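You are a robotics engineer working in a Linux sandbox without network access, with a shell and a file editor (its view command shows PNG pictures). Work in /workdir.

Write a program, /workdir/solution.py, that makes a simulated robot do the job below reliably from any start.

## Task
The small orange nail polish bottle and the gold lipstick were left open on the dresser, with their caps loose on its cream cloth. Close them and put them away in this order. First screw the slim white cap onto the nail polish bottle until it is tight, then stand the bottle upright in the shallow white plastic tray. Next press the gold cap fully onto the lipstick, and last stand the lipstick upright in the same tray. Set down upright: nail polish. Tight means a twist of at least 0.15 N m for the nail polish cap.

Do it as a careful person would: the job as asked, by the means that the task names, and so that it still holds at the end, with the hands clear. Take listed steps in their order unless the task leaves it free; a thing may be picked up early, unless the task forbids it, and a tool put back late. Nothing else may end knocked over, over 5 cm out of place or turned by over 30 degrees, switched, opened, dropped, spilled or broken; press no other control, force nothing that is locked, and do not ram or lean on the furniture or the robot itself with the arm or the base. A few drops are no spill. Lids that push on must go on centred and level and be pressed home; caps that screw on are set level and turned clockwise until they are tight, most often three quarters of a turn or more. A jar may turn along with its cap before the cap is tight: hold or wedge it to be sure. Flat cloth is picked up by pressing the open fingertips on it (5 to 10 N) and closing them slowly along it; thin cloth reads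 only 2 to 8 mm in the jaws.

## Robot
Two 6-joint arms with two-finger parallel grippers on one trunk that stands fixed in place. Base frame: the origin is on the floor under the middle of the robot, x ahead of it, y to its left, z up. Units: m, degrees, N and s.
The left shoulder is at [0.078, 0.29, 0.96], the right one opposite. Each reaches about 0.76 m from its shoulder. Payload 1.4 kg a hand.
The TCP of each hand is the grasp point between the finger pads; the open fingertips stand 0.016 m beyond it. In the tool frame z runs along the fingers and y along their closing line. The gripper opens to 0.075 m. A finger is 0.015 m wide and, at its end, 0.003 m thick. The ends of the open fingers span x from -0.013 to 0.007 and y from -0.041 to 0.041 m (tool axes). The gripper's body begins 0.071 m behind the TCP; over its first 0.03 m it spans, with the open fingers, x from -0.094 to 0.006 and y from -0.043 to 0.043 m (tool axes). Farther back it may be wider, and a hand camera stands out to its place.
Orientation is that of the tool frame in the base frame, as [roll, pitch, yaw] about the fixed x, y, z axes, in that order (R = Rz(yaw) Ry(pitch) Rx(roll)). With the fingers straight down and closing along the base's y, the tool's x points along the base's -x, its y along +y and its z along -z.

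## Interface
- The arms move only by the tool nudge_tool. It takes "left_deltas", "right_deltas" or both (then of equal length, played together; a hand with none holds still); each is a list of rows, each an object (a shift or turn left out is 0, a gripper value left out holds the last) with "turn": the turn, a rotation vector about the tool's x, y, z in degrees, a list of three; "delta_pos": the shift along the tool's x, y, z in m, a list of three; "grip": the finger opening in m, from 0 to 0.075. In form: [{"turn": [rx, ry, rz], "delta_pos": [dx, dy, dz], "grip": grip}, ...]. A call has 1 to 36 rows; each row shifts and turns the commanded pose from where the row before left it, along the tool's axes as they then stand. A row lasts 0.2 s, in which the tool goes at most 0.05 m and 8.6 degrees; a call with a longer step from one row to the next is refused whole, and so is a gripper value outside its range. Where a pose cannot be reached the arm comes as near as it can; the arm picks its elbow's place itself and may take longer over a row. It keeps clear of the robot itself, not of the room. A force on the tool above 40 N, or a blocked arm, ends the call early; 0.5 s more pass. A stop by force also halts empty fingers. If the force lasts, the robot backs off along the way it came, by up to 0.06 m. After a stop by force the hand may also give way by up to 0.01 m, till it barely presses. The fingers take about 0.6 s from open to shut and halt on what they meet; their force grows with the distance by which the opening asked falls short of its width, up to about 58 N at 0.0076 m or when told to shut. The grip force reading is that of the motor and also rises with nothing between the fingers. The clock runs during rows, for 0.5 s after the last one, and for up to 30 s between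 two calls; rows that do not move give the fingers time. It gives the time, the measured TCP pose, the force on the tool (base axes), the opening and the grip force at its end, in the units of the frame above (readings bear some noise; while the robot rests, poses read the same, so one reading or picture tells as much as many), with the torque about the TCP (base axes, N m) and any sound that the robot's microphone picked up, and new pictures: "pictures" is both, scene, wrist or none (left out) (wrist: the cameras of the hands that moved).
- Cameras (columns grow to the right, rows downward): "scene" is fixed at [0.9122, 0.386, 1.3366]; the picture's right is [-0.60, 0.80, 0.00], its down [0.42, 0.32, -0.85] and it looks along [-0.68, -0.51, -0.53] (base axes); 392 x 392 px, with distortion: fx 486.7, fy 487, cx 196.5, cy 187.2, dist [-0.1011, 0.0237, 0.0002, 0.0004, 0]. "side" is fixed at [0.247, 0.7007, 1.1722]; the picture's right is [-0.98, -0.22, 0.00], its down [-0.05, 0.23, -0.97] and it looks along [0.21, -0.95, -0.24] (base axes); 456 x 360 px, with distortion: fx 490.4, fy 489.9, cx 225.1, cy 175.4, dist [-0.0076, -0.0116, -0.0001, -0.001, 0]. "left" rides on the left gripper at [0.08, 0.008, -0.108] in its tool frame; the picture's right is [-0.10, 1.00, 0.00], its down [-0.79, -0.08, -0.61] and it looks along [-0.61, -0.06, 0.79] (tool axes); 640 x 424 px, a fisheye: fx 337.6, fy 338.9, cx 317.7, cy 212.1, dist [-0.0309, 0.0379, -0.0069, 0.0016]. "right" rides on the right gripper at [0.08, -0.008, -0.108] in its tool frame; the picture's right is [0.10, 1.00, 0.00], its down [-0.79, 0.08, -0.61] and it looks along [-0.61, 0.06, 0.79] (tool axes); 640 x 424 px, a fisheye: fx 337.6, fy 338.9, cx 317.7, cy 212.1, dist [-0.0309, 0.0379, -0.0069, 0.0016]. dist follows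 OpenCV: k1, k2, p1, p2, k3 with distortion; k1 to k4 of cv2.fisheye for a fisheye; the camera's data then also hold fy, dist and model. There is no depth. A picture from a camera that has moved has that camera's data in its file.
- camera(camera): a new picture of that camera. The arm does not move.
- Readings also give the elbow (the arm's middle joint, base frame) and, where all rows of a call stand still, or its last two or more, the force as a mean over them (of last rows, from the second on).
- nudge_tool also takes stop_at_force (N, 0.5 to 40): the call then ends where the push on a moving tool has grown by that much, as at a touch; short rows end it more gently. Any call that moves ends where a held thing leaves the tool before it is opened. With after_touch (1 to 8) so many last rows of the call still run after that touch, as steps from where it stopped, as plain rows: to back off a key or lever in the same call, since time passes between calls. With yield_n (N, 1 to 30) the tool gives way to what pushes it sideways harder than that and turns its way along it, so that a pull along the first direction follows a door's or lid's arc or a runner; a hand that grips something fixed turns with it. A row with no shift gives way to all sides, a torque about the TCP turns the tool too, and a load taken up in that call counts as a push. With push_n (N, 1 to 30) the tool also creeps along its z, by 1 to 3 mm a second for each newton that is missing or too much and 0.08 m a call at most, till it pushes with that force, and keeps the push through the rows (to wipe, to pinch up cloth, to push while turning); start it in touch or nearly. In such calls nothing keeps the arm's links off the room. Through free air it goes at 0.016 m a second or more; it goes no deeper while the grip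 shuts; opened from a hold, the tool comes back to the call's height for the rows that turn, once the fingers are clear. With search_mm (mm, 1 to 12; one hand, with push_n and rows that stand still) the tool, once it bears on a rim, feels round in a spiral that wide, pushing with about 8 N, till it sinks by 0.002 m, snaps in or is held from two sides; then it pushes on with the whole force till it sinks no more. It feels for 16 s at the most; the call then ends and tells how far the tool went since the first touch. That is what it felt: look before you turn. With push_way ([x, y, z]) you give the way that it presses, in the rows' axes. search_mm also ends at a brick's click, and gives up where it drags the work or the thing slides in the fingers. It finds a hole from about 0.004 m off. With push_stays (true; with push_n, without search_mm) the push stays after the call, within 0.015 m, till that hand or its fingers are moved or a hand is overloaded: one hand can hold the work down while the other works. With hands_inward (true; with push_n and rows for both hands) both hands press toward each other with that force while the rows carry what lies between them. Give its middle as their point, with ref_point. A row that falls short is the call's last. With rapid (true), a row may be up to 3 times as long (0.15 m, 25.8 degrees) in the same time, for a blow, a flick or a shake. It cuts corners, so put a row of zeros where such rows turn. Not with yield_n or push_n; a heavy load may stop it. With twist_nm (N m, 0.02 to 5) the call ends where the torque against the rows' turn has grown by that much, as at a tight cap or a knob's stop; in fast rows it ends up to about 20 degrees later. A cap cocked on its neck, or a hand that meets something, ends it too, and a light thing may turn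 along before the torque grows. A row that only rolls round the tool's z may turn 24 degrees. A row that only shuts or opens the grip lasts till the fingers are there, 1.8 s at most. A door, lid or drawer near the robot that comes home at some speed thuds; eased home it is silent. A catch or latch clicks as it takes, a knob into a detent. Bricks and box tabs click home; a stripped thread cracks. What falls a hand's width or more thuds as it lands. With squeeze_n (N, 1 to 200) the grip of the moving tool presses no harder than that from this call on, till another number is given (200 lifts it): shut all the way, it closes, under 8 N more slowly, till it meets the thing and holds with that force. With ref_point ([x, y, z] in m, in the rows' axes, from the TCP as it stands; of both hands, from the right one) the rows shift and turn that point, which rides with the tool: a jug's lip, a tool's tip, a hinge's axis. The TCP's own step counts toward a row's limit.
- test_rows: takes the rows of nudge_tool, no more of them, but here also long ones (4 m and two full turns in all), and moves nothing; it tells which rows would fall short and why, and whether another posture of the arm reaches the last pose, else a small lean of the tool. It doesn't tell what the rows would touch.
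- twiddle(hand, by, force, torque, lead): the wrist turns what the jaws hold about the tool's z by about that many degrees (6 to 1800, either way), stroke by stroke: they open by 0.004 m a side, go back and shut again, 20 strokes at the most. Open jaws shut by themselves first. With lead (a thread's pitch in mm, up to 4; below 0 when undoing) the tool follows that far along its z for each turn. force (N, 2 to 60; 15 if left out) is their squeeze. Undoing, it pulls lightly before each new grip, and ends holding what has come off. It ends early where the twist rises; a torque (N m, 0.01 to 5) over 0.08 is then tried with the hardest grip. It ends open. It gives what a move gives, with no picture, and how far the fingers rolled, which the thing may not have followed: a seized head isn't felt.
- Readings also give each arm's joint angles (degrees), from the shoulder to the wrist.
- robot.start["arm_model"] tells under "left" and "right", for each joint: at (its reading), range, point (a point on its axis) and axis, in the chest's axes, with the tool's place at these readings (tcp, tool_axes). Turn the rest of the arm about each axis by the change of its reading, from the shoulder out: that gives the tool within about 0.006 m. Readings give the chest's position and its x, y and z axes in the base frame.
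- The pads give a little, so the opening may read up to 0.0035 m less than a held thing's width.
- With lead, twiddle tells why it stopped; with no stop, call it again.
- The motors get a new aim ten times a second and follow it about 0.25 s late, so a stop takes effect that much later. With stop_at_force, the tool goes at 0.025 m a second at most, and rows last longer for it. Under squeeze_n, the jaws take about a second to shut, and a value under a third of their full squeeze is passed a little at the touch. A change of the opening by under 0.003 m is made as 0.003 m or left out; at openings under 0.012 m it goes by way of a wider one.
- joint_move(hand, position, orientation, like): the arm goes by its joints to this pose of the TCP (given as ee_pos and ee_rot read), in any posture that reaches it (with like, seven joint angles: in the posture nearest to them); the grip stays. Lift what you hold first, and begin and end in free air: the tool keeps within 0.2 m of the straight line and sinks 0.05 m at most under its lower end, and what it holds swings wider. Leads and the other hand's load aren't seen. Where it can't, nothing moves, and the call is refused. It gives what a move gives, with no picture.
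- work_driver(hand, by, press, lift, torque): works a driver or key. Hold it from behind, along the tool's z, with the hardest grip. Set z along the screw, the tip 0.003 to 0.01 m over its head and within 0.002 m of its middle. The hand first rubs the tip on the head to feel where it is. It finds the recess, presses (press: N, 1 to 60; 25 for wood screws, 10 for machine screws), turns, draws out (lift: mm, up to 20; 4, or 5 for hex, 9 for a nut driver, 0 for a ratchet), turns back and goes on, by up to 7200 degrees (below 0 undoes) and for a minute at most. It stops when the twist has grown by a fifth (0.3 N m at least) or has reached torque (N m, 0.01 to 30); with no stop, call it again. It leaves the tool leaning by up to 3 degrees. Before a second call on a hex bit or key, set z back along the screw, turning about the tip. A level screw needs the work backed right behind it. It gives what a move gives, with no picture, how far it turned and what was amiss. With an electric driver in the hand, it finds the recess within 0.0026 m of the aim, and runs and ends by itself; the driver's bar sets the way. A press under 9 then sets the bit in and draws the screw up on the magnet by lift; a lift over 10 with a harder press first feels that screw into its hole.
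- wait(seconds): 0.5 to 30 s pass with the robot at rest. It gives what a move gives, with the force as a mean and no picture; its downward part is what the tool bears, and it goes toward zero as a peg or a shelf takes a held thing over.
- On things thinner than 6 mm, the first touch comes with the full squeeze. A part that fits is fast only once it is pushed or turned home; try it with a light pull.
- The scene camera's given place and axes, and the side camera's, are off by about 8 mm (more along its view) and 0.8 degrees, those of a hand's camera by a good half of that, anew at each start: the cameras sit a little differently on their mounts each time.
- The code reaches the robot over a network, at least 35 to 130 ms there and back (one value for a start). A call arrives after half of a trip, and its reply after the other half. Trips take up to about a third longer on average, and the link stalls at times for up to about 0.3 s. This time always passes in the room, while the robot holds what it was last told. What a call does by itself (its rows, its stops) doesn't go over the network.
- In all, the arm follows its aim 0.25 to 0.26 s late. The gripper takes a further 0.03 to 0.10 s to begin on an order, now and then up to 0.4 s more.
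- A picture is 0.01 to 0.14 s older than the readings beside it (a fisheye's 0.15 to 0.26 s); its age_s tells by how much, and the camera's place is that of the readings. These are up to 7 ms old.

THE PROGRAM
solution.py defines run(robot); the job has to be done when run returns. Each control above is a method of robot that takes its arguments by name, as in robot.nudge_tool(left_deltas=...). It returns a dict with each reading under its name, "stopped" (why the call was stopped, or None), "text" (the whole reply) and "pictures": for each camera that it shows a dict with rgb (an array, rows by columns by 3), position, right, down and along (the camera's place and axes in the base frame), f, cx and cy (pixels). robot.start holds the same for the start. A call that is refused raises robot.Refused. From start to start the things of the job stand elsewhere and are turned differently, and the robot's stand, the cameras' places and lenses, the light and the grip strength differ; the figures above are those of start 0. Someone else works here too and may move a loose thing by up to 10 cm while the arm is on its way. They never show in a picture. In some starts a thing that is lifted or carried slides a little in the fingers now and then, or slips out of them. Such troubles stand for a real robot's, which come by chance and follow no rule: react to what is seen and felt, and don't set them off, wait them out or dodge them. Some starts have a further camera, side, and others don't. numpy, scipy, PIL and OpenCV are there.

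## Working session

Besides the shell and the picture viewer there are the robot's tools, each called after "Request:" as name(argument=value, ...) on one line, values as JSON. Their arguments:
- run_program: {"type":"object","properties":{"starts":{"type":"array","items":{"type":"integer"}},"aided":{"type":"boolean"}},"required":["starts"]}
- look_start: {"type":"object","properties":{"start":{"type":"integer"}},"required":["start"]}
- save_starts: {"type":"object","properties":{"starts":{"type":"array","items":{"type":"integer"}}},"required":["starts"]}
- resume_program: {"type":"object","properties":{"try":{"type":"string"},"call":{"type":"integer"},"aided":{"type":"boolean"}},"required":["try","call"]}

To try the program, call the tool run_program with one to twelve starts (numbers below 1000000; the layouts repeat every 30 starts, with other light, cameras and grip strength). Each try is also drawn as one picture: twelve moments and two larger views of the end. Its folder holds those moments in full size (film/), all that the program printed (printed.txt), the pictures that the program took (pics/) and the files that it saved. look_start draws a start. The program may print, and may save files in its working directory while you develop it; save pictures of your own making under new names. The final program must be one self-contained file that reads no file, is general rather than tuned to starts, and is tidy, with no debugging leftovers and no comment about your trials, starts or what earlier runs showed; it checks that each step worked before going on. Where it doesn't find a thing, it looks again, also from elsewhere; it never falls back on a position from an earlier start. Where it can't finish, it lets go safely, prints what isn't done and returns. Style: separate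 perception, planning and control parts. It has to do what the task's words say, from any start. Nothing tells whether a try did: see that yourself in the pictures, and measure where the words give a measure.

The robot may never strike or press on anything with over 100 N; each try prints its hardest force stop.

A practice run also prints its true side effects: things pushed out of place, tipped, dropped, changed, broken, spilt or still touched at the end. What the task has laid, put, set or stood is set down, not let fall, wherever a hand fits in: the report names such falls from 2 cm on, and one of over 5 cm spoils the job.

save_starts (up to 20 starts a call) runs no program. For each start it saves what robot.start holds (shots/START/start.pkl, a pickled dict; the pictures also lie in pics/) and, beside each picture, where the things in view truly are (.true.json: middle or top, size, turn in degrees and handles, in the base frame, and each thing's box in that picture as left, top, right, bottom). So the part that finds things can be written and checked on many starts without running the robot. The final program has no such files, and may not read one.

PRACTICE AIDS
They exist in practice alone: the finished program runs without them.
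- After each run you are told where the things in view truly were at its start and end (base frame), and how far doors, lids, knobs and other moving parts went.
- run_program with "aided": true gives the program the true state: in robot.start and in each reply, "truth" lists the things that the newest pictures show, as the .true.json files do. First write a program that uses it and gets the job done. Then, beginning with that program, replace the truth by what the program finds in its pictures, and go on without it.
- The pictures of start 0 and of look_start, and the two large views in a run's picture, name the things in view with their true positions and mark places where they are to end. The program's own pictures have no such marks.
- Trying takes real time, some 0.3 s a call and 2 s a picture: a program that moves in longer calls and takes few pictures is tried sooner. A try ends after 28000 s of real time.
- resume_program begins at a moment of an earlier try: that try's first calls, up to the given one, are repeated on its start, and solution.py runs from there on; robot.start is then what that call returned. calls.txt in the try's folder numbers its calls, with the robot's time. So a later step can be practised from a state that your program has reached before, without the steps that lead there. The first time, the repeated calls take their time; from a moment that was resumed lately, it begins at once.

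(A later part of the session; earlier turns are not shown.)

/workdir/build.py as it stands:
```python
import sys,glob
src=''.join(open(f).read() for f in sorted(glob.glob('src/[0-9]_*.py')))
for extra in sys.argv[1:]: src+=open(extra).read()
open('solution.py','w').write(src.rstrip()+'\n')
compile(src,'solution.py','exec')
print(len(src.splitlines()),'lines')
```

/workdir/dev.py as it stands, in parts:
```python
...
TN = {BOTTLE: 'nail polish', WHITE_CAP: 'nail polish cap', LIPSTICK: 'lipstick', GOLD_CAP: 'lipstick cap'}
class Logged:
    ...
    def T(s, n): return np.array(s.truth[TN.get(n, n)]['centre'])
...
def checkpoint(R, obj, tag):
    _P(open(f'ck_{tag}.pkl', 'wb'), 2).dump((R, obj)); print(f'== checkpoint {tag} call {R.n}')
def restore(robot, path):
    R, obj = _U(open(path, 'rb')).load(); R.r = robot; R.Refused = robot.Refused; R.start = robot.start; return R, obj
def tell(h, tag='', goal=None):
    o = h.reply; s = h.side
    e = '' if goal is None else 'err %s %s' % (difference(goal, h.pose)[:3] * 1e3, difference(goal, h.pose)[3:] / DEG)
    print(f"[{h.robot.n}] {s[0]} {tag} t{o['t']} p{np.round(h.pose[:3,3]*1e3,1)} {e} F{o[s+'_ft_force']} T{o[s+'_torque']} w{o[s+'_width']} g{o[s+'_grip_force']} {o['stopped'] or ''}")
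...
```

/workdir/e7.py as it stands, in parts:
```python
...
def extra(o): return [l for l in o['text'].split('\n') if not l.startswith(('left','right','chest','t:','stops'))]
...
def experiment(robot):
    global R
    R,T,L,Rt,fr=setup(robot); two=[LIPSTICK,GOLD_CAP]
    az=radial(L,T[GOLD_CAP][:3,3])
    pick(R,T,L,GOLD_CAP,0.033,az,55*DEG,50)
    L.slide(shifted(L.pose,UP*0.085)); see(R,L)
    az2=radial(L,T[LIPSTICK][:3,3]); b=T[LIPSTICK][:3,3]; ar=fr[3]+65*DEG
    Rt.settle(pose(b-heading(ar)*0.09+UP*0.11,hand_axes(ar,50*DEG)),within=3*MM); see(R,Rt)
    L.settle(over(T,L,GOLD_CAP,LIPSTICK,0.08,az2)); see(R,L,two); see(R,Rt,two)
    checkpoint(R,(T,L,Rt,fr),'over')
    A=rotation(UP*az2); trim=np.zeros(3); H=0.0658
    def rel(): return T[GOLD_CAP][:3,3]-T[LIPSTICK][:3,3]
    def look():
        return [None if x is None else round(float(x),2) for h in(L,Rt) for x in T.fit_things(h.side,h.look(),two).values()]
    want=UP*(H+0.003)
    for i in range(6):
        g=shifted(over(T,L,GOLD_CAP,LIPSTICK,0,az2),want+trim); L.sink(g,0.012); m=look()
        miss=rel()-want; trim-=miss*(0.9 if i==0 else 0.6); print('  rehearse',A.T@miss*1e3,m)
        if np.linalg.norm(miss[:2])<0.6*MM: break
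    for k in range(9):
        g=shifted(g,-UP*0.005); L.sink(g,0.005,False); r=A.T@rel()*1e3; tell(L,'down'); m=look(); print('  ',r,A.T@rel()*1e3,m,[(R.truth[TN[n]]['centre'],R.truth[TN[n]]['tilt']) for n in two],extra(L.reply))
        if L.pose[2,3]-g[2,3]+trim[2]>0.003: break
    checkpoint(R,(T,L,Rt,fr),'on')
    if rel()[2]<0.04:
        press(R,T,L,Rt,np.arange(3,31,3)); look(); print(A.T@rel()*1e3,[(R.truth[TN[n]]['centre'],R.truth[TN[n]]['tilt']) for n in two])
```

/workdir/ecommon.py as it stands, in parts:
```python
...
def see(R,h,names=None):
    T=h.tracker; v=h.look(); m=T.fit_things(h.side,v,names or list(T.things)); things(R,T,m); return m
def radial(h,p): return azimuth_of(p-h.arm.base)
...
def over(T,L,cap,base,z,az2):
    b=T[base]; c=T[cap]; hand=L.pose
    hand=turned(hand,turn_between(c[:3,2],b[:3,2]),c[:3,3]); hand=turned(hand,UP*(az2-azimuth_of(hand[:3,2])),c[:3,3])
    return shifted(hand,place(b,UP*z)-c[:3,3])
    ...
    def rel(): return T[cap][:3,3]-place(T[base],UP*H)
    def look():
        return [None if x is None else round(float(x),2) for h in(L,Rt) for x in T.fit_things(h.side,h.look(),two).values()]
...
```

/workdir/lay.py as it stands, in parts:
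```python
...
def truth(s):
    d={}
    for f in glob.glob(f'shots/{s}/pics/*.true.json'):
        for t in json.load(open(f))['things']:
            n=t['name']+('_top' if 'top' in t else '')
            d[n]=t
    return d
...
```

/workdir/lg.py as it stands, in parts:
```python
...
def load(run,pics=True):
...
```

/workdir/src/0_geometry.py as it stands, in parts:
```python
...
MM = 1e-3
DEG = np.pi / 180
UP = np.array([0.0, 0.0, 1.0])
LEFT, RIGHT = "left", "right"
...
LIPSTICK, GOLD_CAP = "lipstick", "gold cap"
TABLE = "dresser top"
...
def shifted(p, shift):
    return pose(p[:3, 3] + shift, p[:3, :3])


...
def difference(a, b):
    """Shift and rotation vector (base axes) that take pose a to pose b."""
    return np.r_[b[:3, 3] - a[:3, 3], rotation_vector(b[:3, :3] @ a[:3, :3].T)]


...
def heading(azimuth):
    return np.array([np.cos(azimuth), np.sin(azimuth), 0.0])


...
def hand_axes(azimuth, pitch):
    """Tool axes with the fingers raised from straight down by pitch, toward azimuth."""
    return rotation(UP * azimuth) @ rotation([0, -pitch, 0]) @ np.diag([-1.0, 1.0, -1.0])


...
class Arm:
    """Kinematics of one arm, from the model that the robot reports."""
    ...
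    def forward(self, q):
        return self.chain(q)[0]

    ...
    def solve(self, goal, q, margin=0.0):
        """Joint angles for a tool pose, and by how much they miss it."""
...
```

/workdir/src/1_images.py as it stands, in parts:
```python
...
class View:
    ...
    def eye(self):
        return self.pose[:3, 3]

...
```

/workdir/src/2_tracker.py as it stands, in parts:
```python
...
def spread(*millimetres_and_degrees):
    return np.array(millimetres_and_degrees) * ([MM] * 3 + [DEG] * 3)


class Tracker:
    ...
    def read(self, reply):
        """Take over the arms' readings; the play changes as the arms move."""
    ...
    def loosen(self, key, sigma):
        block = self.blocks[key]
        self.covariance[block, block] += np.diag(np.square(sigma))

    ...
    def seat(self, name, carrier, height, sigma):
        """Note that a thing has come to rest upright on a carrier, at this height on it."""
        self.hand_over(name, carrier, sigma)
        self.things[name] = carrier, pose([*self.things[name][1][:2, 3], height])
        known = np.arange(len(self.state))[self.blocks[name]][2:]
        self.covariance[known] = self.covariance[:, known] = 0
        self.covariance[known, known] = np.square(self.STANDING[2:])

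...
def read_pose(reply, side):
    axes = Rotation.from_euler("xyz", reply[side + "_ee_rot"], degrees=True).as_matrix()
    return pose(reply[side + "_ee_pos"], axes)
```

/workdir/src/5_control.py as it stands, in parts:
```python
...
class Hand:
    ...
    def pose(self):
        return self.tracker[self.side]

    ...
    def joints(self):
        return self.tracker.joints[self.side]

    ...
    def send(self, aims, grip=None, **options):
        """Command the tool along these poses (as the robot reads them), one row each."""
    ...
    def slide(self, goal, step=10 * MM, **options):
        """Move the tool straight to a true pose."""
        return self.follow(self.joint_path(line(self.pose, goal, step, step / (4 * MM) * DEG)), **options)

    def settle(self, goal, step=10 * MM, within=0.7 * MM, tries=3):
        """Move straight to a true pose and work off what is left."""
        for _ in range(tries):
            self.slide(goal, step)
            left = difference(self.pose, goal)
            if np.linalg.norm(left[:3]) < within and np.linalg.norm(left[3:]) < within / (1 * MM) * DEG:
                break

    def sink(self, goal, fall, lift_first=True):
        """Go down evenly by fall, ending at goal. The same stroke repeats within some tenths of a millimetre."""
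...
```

View /workdir/pics/a.png

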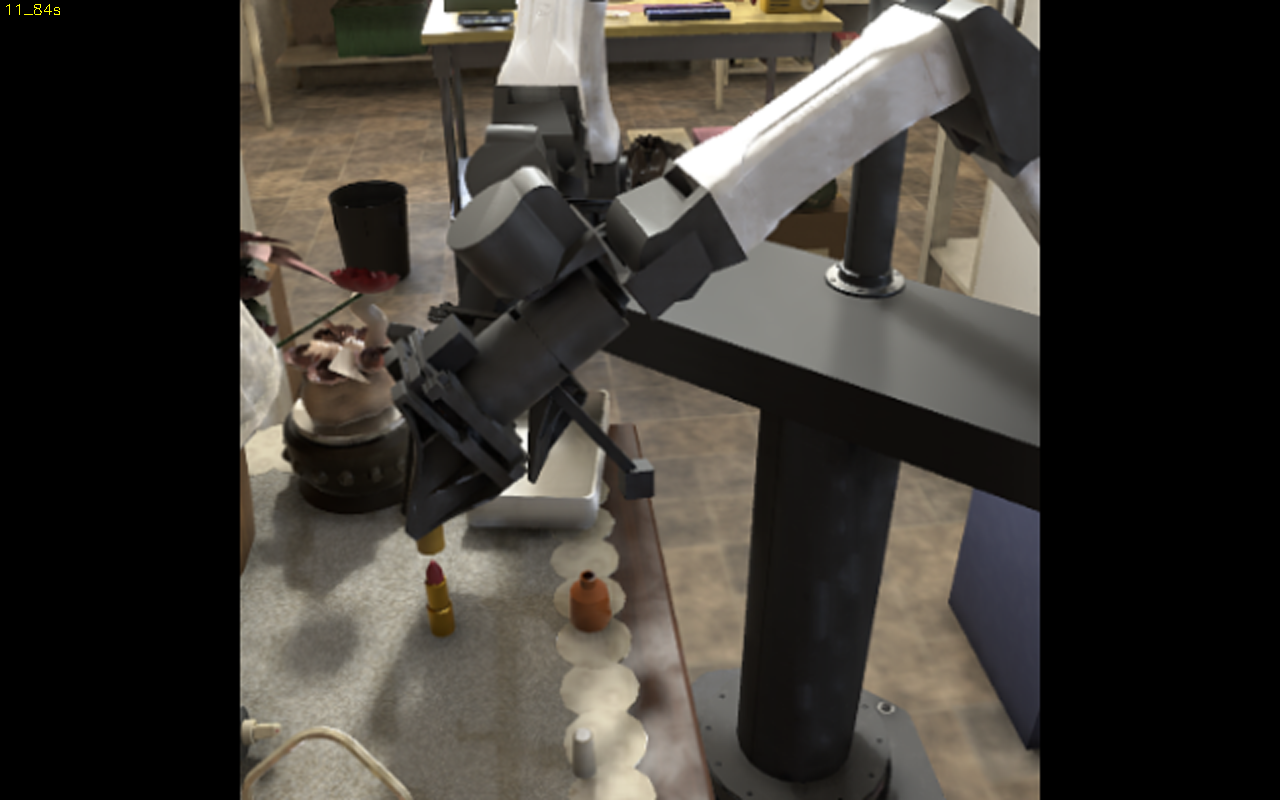

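```bash
cd /workdir && python3 - <<'EOF'
s=open('e7.py').read()
a=s.index("    R,T,L,Rt,fr=setup"); b=s.index("    A=rotation")
s=s[:a]+"""    R,(T,L,Rt,fr)=restore(robot,'/workdir/runs/015_start0/ck_over.pkl'); two=[LIPSTICK,GOLD_CAP]
    az2=radial(L,T[LIPSTICK][:3,3]); b=T[LIPSTICK][:3,3]; ar=fr[3]+65*DEG
    Rt.settle(pose(b-heading(ar)*0.135+UP*0.10,hand_axes(ar,50*DEG)),within=3*MM); see(R,Rt)
"""+s[b:]
open('e8.py','w').write(s)
EOF
python3 build.py dev.py ecommon.py e8.py
```

```text
933 lines
```

Request:
resume_program(try="015_start0", call=39, aided=true)

```text
start 0: the program ran to its end; ended at 96 s after 35 calls; force stops 0; side effects: lipstick/cap is still touched; picture: runs/016_start0/film.png
truly, at the start (base frame, m): nail polish middle [0.498, 0.042, 0.824], turned 34.0 degrees; pod tray top [0.376, -0.111, 0.806], turned -146.0 degrees; lipstick middle [0.57, -0.04, 0.835], turned -131.0 degrees; pod tray middle [0.376, -0.111, 0.819], turned -146.0 degrees; music box winding key middle [0.403, -0.202, 0.842], turned to -0.0 degrees (shut 0.0, open 360.0); music box swan middle [0.474, -0.236, 0.915], turned to 0.1 degrees (shut 0.0, open 360.0); music box middle [0.476, -0.238, 0.835], turned -117.0 degrees; nail polish cap middle [0.604, 0.122, 0.818], turned -47.0 degrees; lipstick cap middle [0.672, 0.049, 0.824], turned -47.0 degrees; silk flower basket middle [0.598, -0.247, 0.961], turned -47.0 degrees
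truly, at the end (base frame, m): nail polish middle [0.498, 0.042, 0.824], turned 34.0 degrees; pod tray top [0.376, -0.111, 0.806], turned -146.0 degrees; lipstick middle [0.572, -0.041, 0.835], turned -131.0 degrees; lipstick cap middle [0.575, -0.042, 0.875], turned -59.0 degrees; pod tray middle [0.376, -0.111, 0.819], turned -146.0 degrees; music box winding key middle [0.403, -0.202, 0.842], turned to 0.0 degrees (shut 0.0, open 360.0); dresser lamp knob middle [0.719, -0.055, 0.82], turned to 0.0 degrees (shut 0.0, open 90.0); music box swan middle [0.474, -0.236, 0.915], turned to 0.1 degrees (shut 0.0, open 360.0); music box middle [0.476, -0.238, 0.835], turned -117.0 degrees; nail polish cap middle [0.604, 0.122, 0.818], turned -47.0 degrees; lace runner middle [0.742, 0.015, 0.801], turned -47.0 degrees; china bird middle [0.794, 0.072, 0.835], turned 23.0 degrees; dresser top right drawer middle [0.554, -0.045, 0.623], slid to 0.0 (shut 0.0, open 0.349); silk flower basket middle [0.598, -0.247, 0.961], turned -47.0 degrees; dresser lamp middle [0.765, -0.104, 1.031], turned -137.0 degrees; dresser lamp cord middle [0.9, -0.087, 0.823]
truly, parts that move: music box winding key turns from 0 (shut) to 360 (open) degrees: -0 at the start, -0 to -0 on the way, 0 at the end; music box swan turns from 0 (shut) to 360 (open) degrees: 0.1 at the start, 0.1 to 0.1 on the way, 0.1 at the end; dresser lamp knob turns from 0 (shut) to 90 (open) degrees: 0 at the start, 0 to 0 on the way, 0 at the end; dresser top right drawer slides from 0 (shut) to 349 (open) mm: 0 at the start, 0 to 0 on the way, 0 at the end
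   [41] botn (0.99)[503.   44.5 818.1] tilt 0.0 d[ 5.   2.5 -5.9]/0; lipl (0.99)[576.7 -36.5 829.5] tilt 0.1 d[ 6.7  3.5 -5.5]/0; capg (0.59)[579.2 -37.  898.3] tilt 0.8 d[ 6.2  4.  -5.7]/1; capw (0.14)[608.2 127.2 812.9] tilt 0.0 d[ 4.2  5.2 -5.1]/0
  rehearse [-0.69 -4.53  2.95] [0.96, 0.54, 0.99, 0.55]
  rehearse [-0.66 -3.69 -1.34] [0.94, 0.6, 0.97, 0.53]
  rehearse [-0.89  1.41 -3.3 ] [0.97, 0.6, 0.98, 0.57]
  rehearse [-0.73  1.58 -0.64] [0.96, 0.6, 0.97, 0.56]
  rehearse [0.85 1.79 1.07] [0.95, 0.61, 0.99, 0.58]
  rehearse [-0.42  1.02 -0.98] [0.95, 0.59, 0.96, 0.58]
[60] l down t85.5 p[579.  -37.1 892.8]  F[-0.5, 0.6, 1.8] T[0.05, 0.05, -0.03] w0.0188 g45.6 
   [ 0.48  0.73 64.98] [ 0.61  1.   64.78] [0.96, 0.58, 0.97, 0.6] [([0.57, -0.04, 0.835], 0), ([0.572, -0.04, 0.889], 1)] []
[63] l down t88.0 p[578.3 -37.1 886.7]  F[0.4, -1.0, 1.2] T[0.01, 0.09, -0.04] w0.0188 g45.4 
   [-0.14  0.32 58.77] [ 0.02  0.65 58.6 ] [0.96, 0.6, 0.95, 0.56] [([0.57, -0.04, 0.835], 0), ([0.571, -0.04, 0.883], 2)] []
[66] l down t90.6 p[578.5 -37.  882.5]  F[-0.4, 0.8, 1.3] T[0.01, 0.05, -0.03] w0.0188 g45.5 
   [ 0.14  0.53 54.55] [ 0.23  0.32 54.74] [0.95, 0.6, 0.96, 0.56] [([0.57, -0.04, 0.835], 0), ([0.571, -0.04, 0.879], 2)] []
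[69] l down t93.3 p[579.1 -37.6 878. ]  F[0.4, 0.0, 1.7] T[0.0, 0.05, 0.0] w0.0188 g44.7 
   [ 1.35  0.25 50.31] [ 1.41  0.31 50.16] [0.98, 0.49, 1.0, 0.49] [([0.57, -0.04, 0.835], 0), ([0.572, -0.041, 0.875], 1)] []
[72] l down t95.8 p[581.2 -39.2 878.2]  F[-1.1, 1.4, 2.6] T[0.01, 0.08, -0.02] w0.0188 g45.9 
   [ 4.58  0.04 50.52] [ 4.43  0.26 50.55] [0.96, 0.5, 0.96, 0.49] [([0.572, -0.041, 0.835], 3), ([0.575, -0.042, 0.875], 1)] []
== checkpoint on call 74
```

```bash
cd /workdir && cat > e9.py <<'EOF'
def experiment(robot):
    global R
    R,(T,L,Rt,fr)=restore(robot,'/workdir/runs/015_start0/ck_over.pkl'); two=[LIPSTICK,GOLD_CAP]
    b=T[LIPSTICK][:3,3]; ar=fr[3]+65*DEG
    Rt.settle(pose(b-heading(ar)*0.135+UP*0.10,hand_axes(ar,50*DEG)),within=3*MM)
    L.slide(shifted(L.pose,UP*0.02))
    print(L.friction.lag.T/DEG)
    def go(q,tag,n=3):
        q0=L.joints.copy(); qa=L.arm.solve(L.aim,q0)[0]
        L.send([L.arm.forward(qa+(q-qa)*min(1,k/(n-1))) for k in range(1,n+1)])
        print(tag,'moved',(L.joints-q0)/DEG,'lag',(L.arm.solve(L.aim,q0)[0]-L.joints)/DEG)
    go(L.joints.copy(),'relax')
    go(L.joints.copy(),'relax')
    for j,st in ((3,0.12),(4,0.1),(2,0.12),(1,0.25)):
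        for s in (1,-1):
            q=L.joints.copy()
            for k in range(2,9): go(q+np.eye(6)[j]*s*k*st*DEG,f'j{j} {s*k*st:+.2f}')
EOF
python3 build.py dev.py ecommon.py e9.py
```

```text
919 lines
```

Request:
resume_program(try="015_start0", call=39, aided=true)

```text
start 0: the program ran to its end; ended at 130 s after 60 calls; force stops 0; side effects: lipstick/cap is still touched; picture: runs/017_start0/film.png
truly, at the start (base frame, m): nail polish middle [0.498, 0.042, 0.824], turned 34.0 degrees; pod tray top [0.376, -0.111, 0.806], turned -146.0 degrees; lipstick middle [0.57, -0.04, 0.835], turned -131.0 degrees; pod tray middle [0.376, -0.111, 0.819], turned -146.0 degrees; music box winding key middle [0.403, -0.202, 0.842], turned to -0.0 degrees (shut 0.0, open 360.0); music box swan middle [0.474, -0.236, 0.915], turned to 0.1 degrees (shut 0.0, open 360.0); music box middle [0.476, -0.238, 0.835], turned -117.0 degrees; nail polish cap middle [0.604, 0.122, 0.818], turned -47.0 degrees; lipstick cap middle [0.672, 0.049, 0.824], turned -47.0 degrees; silk flower basket middle [0.598, -0.247, 0.961], turned -47.0 degrees
truly, at the end (base frame, m): nail polish middle [0.498, 0.042, 0.824], turned 34.0 degrees; pod tray top [0.376, -0.111, 0.806], turned -146.0 degrees; lipstick middle [0.57, -0.04, 0.835], turned -131.0 degrees; lipstick cap middle [0.564, -0.039, 0.909], turned -60.0 degrees; pod tray middle [0.376, -0.111, 0.819], turned -146.0 degrees; music box winding key middle [0.403, -0.202, 0.842], turned to -0.0 degrees (shut 0.0, open 360.0); music box swan middle [0.474, -0.236, 0.915], turned to 0.1 degrees (shut 0.0, open 360.0); music box middle [0.476, -0.238, 0.835], turned -117.0 degrees; dresser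 lamp knob middle [0.719, -0.055, 0.82], turned to 0.0 degrees (shut 0.0, open 90.0); nail polish cap middle [0.604, 0.122, 0.818], turned -47.0 degrees; lace runner middle [0.742, 0.015, 0.801], turned -47.0 degrees; silk flower basket middle [0.598, -0.247, 0.961], turned -47.0 degrees; china bird middle [0.794, 0.072, 0.835], turned 23.0 degrees; dresser lamp middle [0.765, -0.104, 1.031], turned -137.0 degrees; dresser top right drawer middle [0.554, -0.045, 0.623], slid to 0.0 (shut 0.0, open 0.349); dresser lamp cord middle [0.9, -0.087, 0.823]
truly, parts that move: music box winding key turns from 0 (shut) to 360 (open) degrees: -0 at the start, -0 to -0 on the way, -0 at the end; music box swan turns from 0 (shut) to 360 (open) degrees: 0.1 at the start, 0.1 to 0.1 on the way, 0.1 at the end; dresser lamp knob turns from 0 (shut) to 90 (open) degrees: 0 at the start, 0 to 0 on the way, 0 at the end; dresser top right drawer slides from 0 (shut) to 349 (open) mm: 0 at the start, 0 to 0 on the way, 0 at the end
0.08 -0.35  0.15  0.03 -0.02]
j2 +0.48 moved [ 0.09  0.13 -0.22  0.19  0.17  0.05] lag [-0.04 -0.06  0.01 -0.07 -0.14 -0.07]
j2 +0.60 moved [-0.06  0.01 -0.01  0.   -0.05 -0.03] lag [ 0.01 -0.07  0.16 -0.11 -0.1  -0.03]
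j2 +0.72 moved [ 0.05 -0.03  0.38 -0.15  0.04  0.03] lag [-0.04 -0.06 -0.04 -0.01 -0.14 -0.07]
j2 +0.84 moved [ 0.   -0.04  0.35 -0.21 -0.    0.  ] lag [-0.04  0.01 -0.39  0.36 -0.14 -0.07]
j2 +0.96 moved [-0.02 -0.   -0.04  0.04 -0.01 -0.01] lag [-0.03  0.02 -0.2   0.26 -0.13 -0.06]
j2 -0.24 moved [-0.03 -0.    0.03 -0.02 -0.02 -0.02] lag [ 0.03  0.03 -0.33  0.08  0.02 -0.03]
j2 -0.36 moved [ 0.01  0.04 -0.15  0.22  0.    0.01] lag [ 0.02 -0.02 -0.29 -0.11  0.01 -0.04]
j2 -0.48 moved [ 0.05  0.   -0.26  0.06 -0.06  0.03] lag [-0.04 -0.06 -0.02 -0.34  0.06  0.03]
j2 -0.60 moved [-0.06  0.01 -0.01  0.   -0.05 -0.03] lag [ 0.02 -0.04 -0.18 -0.29  0.11  0.06]
j2 -0.72 moved [-0.01 -0.04 -0.05 -0.11  0.08  0.05] lag [ 0.02  0.   -0.28 -0.14  0.03  0.01]
j2 -0.84 moved [ 0.01  0.04 -0.1   0.05  0.01  0.01] lag [ 0.02 -0.02 -0.36 -0.14  0.03  0.  ]
j2 -0.96 moved [-0.   -0.01 -0.01  0.02 -0.   -0.  ] lag [ 0.02 -0.02 -0.45 -0.14  0.03  0.  ]
j1 +0.50 moved [ 0.06 -0.04  0.18 -0.24  0.07 -0.02] lag [-0.06  0.54 -0.16  0.21 -0.07  0.02]
j1 +0.75 moved [-0.1   0.27 -0.31  0.54 -0.18 -0.05] lag [ 0.04  0.54  0.08 -0.24  0.11  0.08]
j1 +1.00 moved [-0.01  0.02  0.01 -0.03  0.07  0.05] lag [ 0.05  0.73  0.15 -0.3   0.04  0.03]
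j1 +1.25 moved [-0.    0.05  0.29 -0.34 -0.   -0.  ] lag [ 0.05  0.96 -0.21  0.13  0.04  0.03]
j1 +1.50 moved [-0.03  0.57 -0.22  0.25 -0.03 -0.01] lag [ 0.07  0.62  0.1  -0.24  0.06  0.04]
j1 +1.75 moved [ 0.05  0.06 -0.03 -0.03 -0.04 -0.03] lag [ 0.03  0.84  0.03 -0.09  0.1   0.07]
j1 +2.00 moved [ 0.    0.41 -0.01  0.2  -0.01  0.01] lag [ 0.03  0.64  0.15 -0.41  0.1   0.06]
j1 -0.50 moved [-0.1  -0.17  0.15  0.02  0.1   0.  ] lag [ 0.09 -0.35 -0.11 -0.06 -0.11  0.03]
j1 -0.75 moved [ 0.16  0.04 -0.04  0.    0.05  0.04] lag [-0.06 -0.59 -0.19  0.06 -0.15  0.  ]
j1 -1.00 moved [-0.   -0.06 -0.32  0.28 -0.08 -0.06] lag [-0.06 -0.83  0.25 -0.34 -0.07  0.06]
j1 -1.25 moved [ 0.03 -0.01  0.04 -0.03  0.02  0.02] lag [-0.1  -1.03  0.1  -0.19 -0.09  0.04]
j1 -1.50 moved [-0.02 -0.74  0.64 -0.61  0.07  0.04] lag [-0.08 -0.59 -0.43  0.3  -0.16  0.  ]
j1 -1.75 moved [ 0.   -0.11  0.05 -0.04  0.   -0.  ] lag [-0.08 -0.69 -0.56  0.43 -0.16 -0.  ]
j1 -2.00 moved [-0.07  0.01 -0.48  0.67 -0.06 -0.04] lag [-0.01 -0.97 -0.02 -0.33 -0.1   0.04]
```

```bash
cd /workdir && head -32 runs/017_start0/printed.txt | sed 's/  */ /g'
```

```text
[[ 0.34 -0.16 -0.21 0.19 -0.12 -0.04]
 [ 0.13 0.85 0.51 0.36 0.24 0.21]]
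relax moved [-0.08 0.05 0.01 0.14 0.01 0.02] lag [ 0.07 -0.07 0.03 -0.18 -0.05 0.01]
relax moved [ 0.01 -0.01 0.18 -0.17 0.01 0.01] lag [-0.01 -0.01 -0.13 0.12 -0.02 -0.03]
j3 +0.24 moved [-0.09 -0.03 0.17 0.06 0. 0.01] lag [ 0.1 0.06 -0.26 0.28 -0.02 -0.03]
j3 +0.36 moved [ 0.02 0.06 -0.01 0.05 -0.07 -0.05] lag [ 0.08 -0.02 -0.21 0.31 0.05 0.02]
j3 +0.48 moved [0. 0. 0. 0. 0. 0.] lag [ 0.07 -0.03 -0.17 0.38 0.04 0.01]
j3 +0.60 moved [-0.02 0.03 -0.11 0.78 0.07 0. ] lag [ 0.09 -0.08 -0.02 -0.32 -0.03 0.01]
j3 +0.72 moved [ 0.16 -0.14 0.23 -0.19 0.05 0.03] lag [-0.07 0.05 -0.22 -0.04 -0.08 -0.02]
j3 +0.84 moved [ 0.02 -0.01 0.01 -0. 0.01 0.01] lag [-0.08 0.09 -0.33 0.22 -0.1 -0.03]
j3 +0.96 moved [0. 0. 0. 0. 0. 0.] lag [-0.08 0.08 -0.3 0.3 -0.1 -0.03]
j3 -0.24 moved [-0.03 0.02 -0.01 -0.01 -0.03 -0.02] lag [ 0.02 -0.01 -0.03 -0.18 -0.02 0.03]
j3 -0.36 moved [0. 0. 0. 0. 0. 0.] lag [ 0.03 0.01 -0.06 -0.26 -0.01 0.03]
j3 -0.48 moved [-0.05 0.01 -0.03 -0.29 -0.05 0.03] lag [ 0.07 -0.06 0.11 -0.27 0.05 0. ]
j3 -0.60 moved [ 0. 0. 0.02 -0.02 0. 0. ] lag [ 0.07 -0.05 0.05 -0.32 0.05 0. ]
j3 -0.72 moved [ 0.02 0. -0. 0. -0.07 -0.05] lag [ 0.05 -0.03 0.02 -0.4 0.12 0.05]
j3 -0.84 moved [-0.02 0.05 -0.04 -0.31 0.07 0.04] lag [ 0.07 -0.06 0.02 -0.17 0.05 0.01]
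j3 -0.96 moved [ 0.03 0.01 -0.01 0.01 0.02 0.01] lag [ 0.04 -0.06 -0. -0.26 0.03 -0.01]
j4 +0.20 moved [-0.04 0.01 0.03 -0.04 -0.03 -0.02] lag [ 0.04 -0.03 0.01 0.01 0.22 -0.01]
j4 +0.30 moved [-0.01 -0.03 0.03 0.1 -0.01 -0. ] lag [ 0.05 0. -0.02 -0.09 0.33 -0.01]
j4 +0.40 moved [-0.07 0.01 0.13 -0.04 -0.05 -0.04] lag [ 0.11 -0. -0.15 -0.05 0.48 0.03]
j4 +0.50 moved [ 0.08 -0.03 0.15 -0.01 0.22 -0.13] lag [ 0.03 0.03 -0.3 -0.04 0.36 0.16]
j4 +0.60 moved [-0. -0.01 0.01 -0. 0.08 0.06] lag [ 0.03 0.04 -0.31 -0.03 0.38 0.1 ]
j4 +0.70 moved [ 0.04 -0.01 -0.01 0.03 0.45 -0.04] lag [ 0.01 0.04 -0.3 -0.06 0.04 0.14]
j4 +0.80 moved [ 0.02 -0.01 -0. 0.02 0.01 0.01] lag [-0.01 0.05 -0.3 -0.07 0.13 0.13]
j4 -0.20 moved [ 0.01 0.04 -0.05 0.1 0.01 0.01] lag [-0.01 -0.05 0.08 -0.15 -0.17 0.04]
j4 -0.30 moved [ 0.04 0.01 0.01 -0.02 0.03 0.02] lag [-0.05 -0.05 0.07 -0.14 -0.31 0.02]
j4 -0.40 moved [0. 0. 0. 0. 0. 0.] lag [-0.04 -0.05 0.07 -0.14 -0.4 0.02]
j4 -0.50 moved [-0.08 -0. 0.01 -0.01 -0.32 -0.16] lag [ 0.03 -0.05 0.06 -0.13 -0.18 0.18]
j4 -0.60 moved [0. 0. 0. 0. 0. 0.] lag [ 0.03 -0.05 0.06 -0.13 -0.28 0.18]
j4 -0.70 moved [0. 0. 0. 0. 0. 0.] lag [ 0.03 -0.05 0.06 -0.13 -0.38 0.18]
j4 -0.80 moved [-0. 0.01 0.05 -0.07 -0.5 -0. ] lag [ 0.02 -0.06 0.01 -0.07 0.01 0.18]
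```

```bash
cd /workdir && python3 -c "
from lg import *
L=load('017',False); A=Arm(L[0][3],LEFT); prev=None
for n,name,kw,o in L[41:]:
    q=np.array(o['left_joint angles'])[Arm.JOINTS]; p=read_pose(o,LEFT); d=difference(A.forward(q*DEG),p)
    if prev is not None and n<75 or n>84: print(n,np.round(q-prev[0],1),np.round((p[:3,3]-prev[1][:3,3])*1e3,1),o['left_ee_rot'],np.round(d[:3]*1e3,1),np.round(d[3:]/DEG,1))
    prev=q,p
" | sed 's/  */ /g'
```

```text
42 [-0.1 0. 0. 0.1 0. 0. ] [ 0.1 1. -1. ] [-179.2, 54.4, 147.2] [ 0. -0.2 -0.8] [0. 0.1 0. ]
43 [0. 0. 0.1 0. 0. 0. ] [-0.2 0. -0.7] [-179.2, 54.4, 147.2] [ 0.1 -0.4 -0.8] [-0. 0. 0.]
44 [-0.1 0. 0.2 0. 0. 0. ] [-0.1 1.3 -1.1] [-179.2, 54.2, 147.3] [ 0.1 -0.4 -0.4] [-0. 0. 0.]
45 [0.1 0. 0.1 0. 0. 0. ] [-0.3 -0.2 -0.7] [-179.2, 54.1, 147.2] [ 0.7 0. -0.4] [-0. 0. 0.]
46 [0. 0. 0. 0. 0. 0.] [0. 0. 0.] [-179.2, 54.1, 147.2] [ 0.7 0. -0.4] [-0. 0. 0.]
47 [-0.1 0.1 -0.1 0.7 0. 0. ] [-1.4 1.5 -1.8] [-179.3, 53.4, 147.2] [ 0.2 -0.4 0.2] [ 0. -0. -0.]
48 [0.2 0. 0. 0. 0. 0. ] [-1.1 -1.2 0.3] [-179.3, 53.5, 147.1] [0.3 0.2 0.5] [-0. -0.1 0.1]
49 [ 0. -0.1 0. 0. 0. 0. ] [-0.1 -0.1 0. ] [-179.3, 53.5, 147.1] [ 0.2 0.1 -0.6] [ 0. -0. 0.1]
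50 [0. 0. 0. 0. 0. 0.] [0. 0. 0.] [-179.3, 53.5, 147.1] [ 0.2 0.1 -0.6] [ 0. -0. 0.1]
51 [-0.1 0.1 0. 0. 0. 0. ] [ 0.2 0.2 -0.1] [-179.3, 53.5, 147.1] [-0.2 -0.6 0.4] [-0. -0.1 -0. ]
52 [0. 0. 0. 0. 0. 0.] [0. 0. 0.] [-179.3, 53.5, 147.1] [-0.2 -0.6 0.4] [-0. -0.1 -0. ]
53 [ 0. -0.1 0. -0.4 0. 0. ] [ 1. -0.3 0.9] [-179.2, 53.8, 147.2] [-0.3 -0.2 -0.9] [0. 0.1 0. ]
54 [0. 0. 0. 0. 0. 0.] [ 0. 0. -0.1] [-179.2, 53.8, 147.2] [-0.3 -0.2 -1. ] [0. 0.1 0. ]
55 [0. 0.1 0. 0. 0. 0. ] [-0.2 -0.3 0. ] [-179.2, 53.8, 147.1] [-0.4 -0.5 -0. ] [-0. 0. -0.1]
56 [ 0. -0.1 0. -0.2 0. 0. ] [ 1.1 -0.3 0.7] [-179.2, 54.1, 147.2] [ 0.1 -0.4 -0.9] [-0. 0. 0.]
57 [0. 0. 0. 0. 0. 0.] [-0.1 -0.2 0. ] [-179.2, 54.1, 147.2] [ 0. -0.6 -0.9] [-0. 0. 0.]
58 [0. 0.1 0. 0. 0. 0. ] [ 0.2 0.3 -0.2] [-179.2, 54.1, 147.2] [ 0.3 -0.4 -0.1] [-0.1 -0.1 0. ]
59 [0. 0. 0.1 0. 0. 0. ] [-0.3 0.3 -0.2] [-179.2, 54.0, 147.2] [ 0.3 -0.3 0.4] [-0.1 -0.1 0. ]
60 [-0.1 0. 0.1 0. 0. 0. ] [ 0. 0.7 -0.9] [-179.2, 53.9, 147.2] [-0. -0.7 0.3] [-0.1 -0.1 -0.1]
61 [ 0.1 -0.1 0.1 0. 0.2 -0.1] [-0.5 0.2 -0.7] [-179.6, 53.8, 146.9] [ 0. -0.3 -0.8] [ 0. 0. -0.1]
62 [0. 0. 0. 0. 0. 0.] [0.1 0.2 0. ] [-179.6, 53.8, 147.0] [ 0.1 -0.1 -0.8] [0. 0. 0.]
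63 [0. 0. 0. 0. 0.5 0. ] [0.5 0.8 0.1] [179.9, 53.8, 146.9] [-0.2 -0.5 -0.7] [ 0. 0. -0.1]
64 [0.1 0. 0. 0. 0. 0. ] [-0.1 -0.1 0.1] [179.9, 53.8, 146.9] [ 0.3 0.3 -0.6] [0. 0. 0.]
65 [0. 0. 0.1 0. 0. 0. ] [-0.2 0. -0.4] [179.9, 53.7, 146.9] [ 0.4 0. -0.2] [0. 0. 0.]
66 [0. 0. 0. 0. 0. 0.] [-0.2 -0.3 -0.1] [179.9, 53.7, 146.9] [ 0.2 -0.3 -0.3] [0. 0. 0.]
67 [0. 0. 0. 0. 0. 0.] [0. 0. 0.] [179.9, 53.7, 146.9] [ 0.2 -0.3 -0.3] [0. 0. 0.]
68 [-0.1 0. 0. 0. -0.2 -0.1] [0. 0. 0.] [180.0, 53.7, 146.7] [-0.1 -0.7 -0.3] [-0. 0. -0.1]
69 [0. 0. 0. 0. 0. 0.] [0. 0. 0.] [180.0, 53.7, 146.7] [-0.1 -0.7 -0.3] [-0. 0. -0.1]
70 [0. 0. 0. 0. 0. 0.] [0. 0. 0.] [180.0, 53.7, 146.7] [-0.1 -0.7 -0.3] [-0. 0. -0.1]
71 [ 0. 0. 0. 0. -0.5 0. ] [-0.8 -1.2 -0.3] [-179.5, 53.7, 146.7] [-0.1 -0.7 -0.6] [-0. 0. -0.1]
72 [ 0. 0. 0.6 -0.1 0. 0. ] [-1.7 1.6 -3.7] [-179.6, 53.2, 146.7] [-0.1 -0.3 -0.3] [ 0. -0. -0.]
73 [0. 0. 0. 0. 0. 0.] [ 0. 0. -0.2] [-179.5, 53.2, 146.7] [-0.1 -0.3 -0.5] [-0. 0. -0.1]
74 [0.1 0.1 0. 0. 0. 0. ] [-0.1 -0.5 -0.3] [-179.6, 53.1, 146.7] [0.5 0.1 0.3] [ 0. -0. 0.1]
85 [0. 0. 0. 0. 0. 0.] [0. 0. 0.1] [-179.5, 53.1, 146.8] [ 0.1 -0.3 0.4] [ 0. -0. 0.1]
86 [0.1 0. 0. 0. 0.1 0. ] [-0.2 -0.4 -0.2] [-179.6, 53.2, 146.7] [ 0.3 -0.1 0.2] [-0. -0.1 0.1]
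87 [-0.1 0.3 -0.4 0.5 -0.1 0. ] [-0.2 0.8 -2.1] [-179.5, 52.7, 146.7] [-0.2 -0. -0.2] [ 0. -0. -0.]
88 [0. 0. 0. 0. 0. 0.] [ 0.2 0.2 -0.2] [-179.5, 52.7, 146.8] [ 0. 0.2 -0.4] [ 0. -0. 0.1]
89 [ 0. 0. 0.3 -0.3 0. 0. ] [-0.1 0.1 -1.6] [-179.5, 52.7, 146.8] [ 0.1 0.1 -0.8] [ 0. -0. 0.1]
90 [-0.1 0.5 0. 0. 0. 0. ] [-0.1 0.4 -5. ] [-179.5, 52.1, 146.8] [-0.3 -0.6 -0.6] [ 0.1 0.1 -0. ]
91 [0.1 0.1 0. 0. 0. 0. ] [-0.2 -0.6 -0.3] [-179.5, 52.1, 146.7] [ 0.2 -0.3 0.1] [ 0. 0. -0.]
92 [0. 0.4 0. 0.2 0. 0. ] [-0.8 0.5 -4.7] [-179.5, 51.5, 146.7] [ 0.2 -0.4 0.1] [-0. 0. -0.]
93 [-0.1 -0.1 0. 0.1 0. 0. ] [0.3 1.4 0.6] [-179.6, 51.5, 146.8] [ 0.1 0. -0. ] [ 0. -0. 0.]
94 [0.1 0. 0. 0. 0. 0. ] [-0.8 -1.4 -0.1] [-179.6, 51.5, 146.7] [-0.1 -0.5 -0.1] [ 0. -0. 0.]
95 [ 0.1 -0.1 -0.3 0.3 0.1 0. ] [ 0.3 -0.4 2.1] [-179.6, 51.6, 146.6] [ 0.3 -0. -0.3] [-0. 0. -0.]
96 [0. 0. 0. 0. 0. 0.] [-0.2 -0.2 -0.1] [-179.6, 51.6, 146.6] [ 0.1 -0.2 -0.4] [-0. 0. -0.]
97 [-0.1 -0.7 0.6 -0.6 0. 0. ] [0.1 0.4 4.7] [-179.6, 52.3, 146.7] [-0.4 -0.7 -0.4] [ 0. 0. -0.]
98 [ 0.1 -0.1 0. 0. 0. 0. ] [0. 0. 0.9] [-179.6, 52.4, 146.7] [ 0.2 0.2 -0.5] [ 0. -0. 0.1]
99 [-0.1 0. -0.4 0.6 -0.1 0. ] [0.2 0.6 1.4] [-179.6, 52.2, 146.7] [ 0.2 -0. -0.3] [ 0.1 -0. 0. ]
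```

```bash
cd /workdir && python3 - <<'EOF'
s=open('e8.py').read()
a=s.index("    want=UP*(H+0.003)"); b=s.index("    checkpoint(R,(T,L,Rt,fr),'on')")
s=s[:a]+"""    L.friction.lag[0,0]=0
    tr=lambda:[(R.truth[TN[n]]['centre'],R.truth[TN[n]]['tilt']) for n in two]
    want=UP*(H+0.003)
    for i in range(6):
        g=shifted(over(T,L,GOLD_CAP,LIPSTICK,0,az2),want+trim); L.sink(g,0.008)
        miss=rel()-want; trim-=miss*0.6; print('  rehearse',A.T@miss*1e3)
        if np.linalg.norm(miss[:2])<0.8*MM: break
    look(); H=0.0495
    L.sink(shifted(g,-UP*0.012),0.012,False)
    for k,d in enumerate((0,0,-0.6,0.6,0,-1.1,1.1,0,-0.6,0.6)):
        want=A@[d*MM,0,H+0.0025]
        for i in range(6):
            g=shifted(over(T,L,GOLD_CAP,LIPSTICK,0,az2),want+trim); L.sink(g,0.006)
            miss=rel()-want; trim-=miss*0.5; print('  rehearse',A.T@miss*1e3)
            if np.linalg.norm(miss[:2])<0.45*MM and abs(miss[2])<1.5*MM: break
        fall=rel()[2]-H+0.004; L.sink(shifted(g,-UP*fall),fall,False); r1=A.T@rel()*1e3
        T.loosen(LIPSTICK,spread(1,1,0.1,1,1,0)); m=look(); print(f'[{R.n}] try',k,d,'after',r1,'seen',A.T@rel()*1e3,m,tr())
        if rel()[2]<H-0.002: break
        T.seat(LIPSTICK,TABLE,0,spread(.5,.5,0,0,0,0))
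    g=shifted(g,-UP*fall)
    for k in range(6):
        g=shifted(g,-UP*0.005); L.sink(g,0.005,False); r=A.T@rel()*1e3; tell(L,'down'); m=look(); print('  ',r,A.T@rel()*1e3,m,tr(),extra(L.reply))
        if L.pose[2,3]-g[2,3]+trim[2]>0.003: break
"""+s[b:]
open('e8.py','w').write(s)
EOF
python3 build.py dev.py ecommon.py e8.py
```

```text
948 lines
```

Request:
resume_program(try="015_start0", call=39, aided=true)

```text
start 0: the program ran to its end; ended at 166 s after 71 calls; force stops 0; side effects: lipstick/cap is still touched; picture: runs/018_start0/film.png
truly, at the start (base frame, m): nail polish middle [0.498, 0.042, 0.824], turned 34.0 degrees; pod tray top [0.376, -0.111, 0.806], turned -146.0 degrees; lipstick middle [0.57, -0.04, 0.835], turned -131.0 degrees; pod tray middle [0.376, -0.111, 0.819], turned -146.0 degrees; music box winding key middle [0.403, -0.202, 0.842], turned to -0.0 degrees (shut 0.0, open 360.0); music box swan middle [0.474, -0.236, 0.915], turned to 0.1 degrees (shut 0.0, open 360.0); music box middle [0.476, -0.238, 0.835], turned -117.0 degrees; nail polish cap middle [0.604, 0.122, 0.818], turned -47.0 degrees; lipstick cap middle [0.672, 0.049, 0.824], turned -47.0 degrees; silk flower basket middle [0.598, -0.247, 0.961], turned -47.0 degrees
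truly, at the end (base frame, m): nail polish middle [0.498, 0.041, 0.824], turned 34.0 degrees; pod tray top [0.377, -0.111, 0.806], turned -146.0 degrees; lipstick middle [0.582, -0.047, 0.835], turned -134.0 degrees; lipstick cap middle [0.583, -0.048, 0.851], turned -56.0 degrees; pod tray middle [0.377, -0.111, 0.819], turned -146.0 degrees; music box winding key middle [0.404, -0.202, 0.842], turned to 0.0 degrees (shut 0.0, open 360.0); dresser lamp knob middle [0.719, -0.055, 0.82], turned to 0.0 degrees (shut 0.0, open 90.0); music box swan middle [0.475, -0.237, 0.915], turned to 0.1 degrees (shut 0.0, open 360.0); music box middle [0.476, -0.239, 0.835], turned -117.0 degrees; nail polish cap middle [0.604, 0.122, 0.818], turned -47.0 degrees; lace runner middle [0.742, 0.015, 0.801], turned -47.0 degrees; dresser top right drawer middle [0.554, -0.045, 0.623], slid to 0.0 (shut 0.0, open 0.349); china bird middle [0.794, 0.071, 0.835], turned 23.0 degrees; silk flower basket middle [0.599, -0.247, 0.961], turned -47.0 degrees; dresser lamp middle [0.765, -0.104, 1.031], turned -137.0 degrees; dresser lamp cord middle [0.901, -0.087, 0.823]
truly, parts that move: music box winding key turns from 0 (shut) to 360 (open) degrees: -0 at the start, -0 to -0 on the way, 0 at the end; music box swan turns from 0 (shut) to 360 (open) degrees: 0.1 at the start, 0.1 to 0.1 on the way, 0.1 at the end; dresser lamp knob turns from 0 (shut) to 90 (open) degrees: 0 at the start, 0 to 0 on the way, 0 at the end; dresser top right drawer slides from 0 (shut) to 349 (open) mm: 0 at the start, 0 to 0 on the way, 0 at the end
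0, 0.5] [([0.571, -0.04, 0.835], 0), ([0.571, -0.04, 0.855], 2)] []
[94] l down t147.1 p[579.5 -36.4 855.3]  F[-2.6, 0.8, 3.0] T[0.06, 0.07, 0.0] w0.019 g45.5 
   [ 0.11  0.34 27.43] [ 0.42 -0.08 27.65] [0.96, 0.55, 1.0, 0.49] [([0.571, -0.04, 0.835], 1), ([0.572, -0.041, 0.852], 2)] []
[97] l down t149.6 p[581.3 -38.2 856. ]  F[-0.2, 0.3, 3.7] T[0.08, 0.14, -0.01] w0.019 g45.5 
   [ 3.17 -0.25 28.18] [ 2.66 -0.37 27.58] [0.97, 0.54, 0.99, 0.4] [([0.574, -0.041, 0.835], 4), ([0.574, -0.042, 0.853], 2)] []
== checkpoint on call 99
[100] l press 3 t151.7 p[579.7 -37.6 854.3] err [-1.37  0.52 -1.03] [ 0.25  0.43 -0.1 ] F[-1.2, 0.0, 3.0] T[-0.03, 0.0, -0.05] w0.019 g45.0 
      [] [0. 0. 0. 0. 0. 0.]
[101] l press 6 t153.3 p[579.6 -37.3 852.8] err [-1.41  0.85 -1.55] [ 0.19  0.46 -0.18] F[-1.4, 0.9, 6.3] T[-0.02, 0.01, 0.02] w0.019 g45.8 
      [] [-0.    0.06  0.08 -0.38  0.05  0.02]
[102] l press 9 t154.9 p[579.  -37.4 851.3] err [-2.05  0.76 -1.44] [ 0.08  0.41 -0.16] F[1.4, -1.5, 10.1] T[0.03, 0.12, 0.02] w0.019 g45.6 
      [] [ 0.02  0.14  0.1  -0.73  0.17  0.05]
[103] l press 12 t156.6 p[578.1 -36.8 849.5] err [-2.93  1.3  -1.85] [0.33 0.84 0.04] F[-1.4, 0.3, 13.4] T[0.02, 0.03, -0.03] w0.019 g45.3 
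      [] [ 0.04  0.3  -0.05 -0.93  0.29  0.04]
[104] l press 15 t158.2 p[577.1 -37.4 847. ] err [-3.96  0.72 -2.44] [ 0.37  0.81 -0.18] F[-2.6, 0.4, 17.0] T[0.0, 0.17, -0.01] w0.0188 g45.7 
      ['heard: snap'] [ 0.03  0.47 -0.04 -1.55  0.32 -0.05]
[105] l press 18 t159.8 p[576.4 -37.2 843.9] err [-4.63  0.96 -3.16] [ 0.63  1.24 -0.08] F[-3.1, 2.7, 20.6] T[0.04, 0.2, -0.02] w0.0188 g45.5 
      [] [-0.02  0.7  -0.16 -2.11  0.39 -0.08]
[106] l press 21 t161.4 p[575.4 -36.5 836.8] err [-5.63  1.61 -7.03] [ 0.72  1.29 -0.1 ] F[-2.9, 2.3, 23.1] T[-0.01, 0.16, -0.08] w0.0188 g45.2 
      [] [-0.09  0.91 -0.05 -3.12  0.41 -0.16]
[107] l press 24 t163.1 p[577.6 -38.  834.4] err [-3.45  0.18 -2.47] [ 0.34  0.93 -0.36] F[-7.8, 5.6, 27.9] T[0.07, 0.09, 0.06] w0.0187 g44.4 
      [] [-0.16  1.23 -0.12 -4.1   0.42 -0.21]
[108] l press 27 t165.2 p[589.3 -45.4 853. ] err [ 8.25 -7.31 18.66] [-2.96 -3.75 -0.25] F[-6.9, 5.0, 4.3] T[0.01, 0.04, 0.06] w0.0186 g43.9 stopped in row 5 (left hand): the arm was blocked; the commanded pose is now the measured one
      ['stopped in row 5 (left hand): the arm was blocked; the commanded pose is now the measured one'] [-0.19  1.38 -0.04 -4.82  0.61 -0.21]
[14.18 -1.83 22.37] [([0.582, -0.047, 0.835], 4), ([0.583, -0.048, 0.851], 4)]
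```

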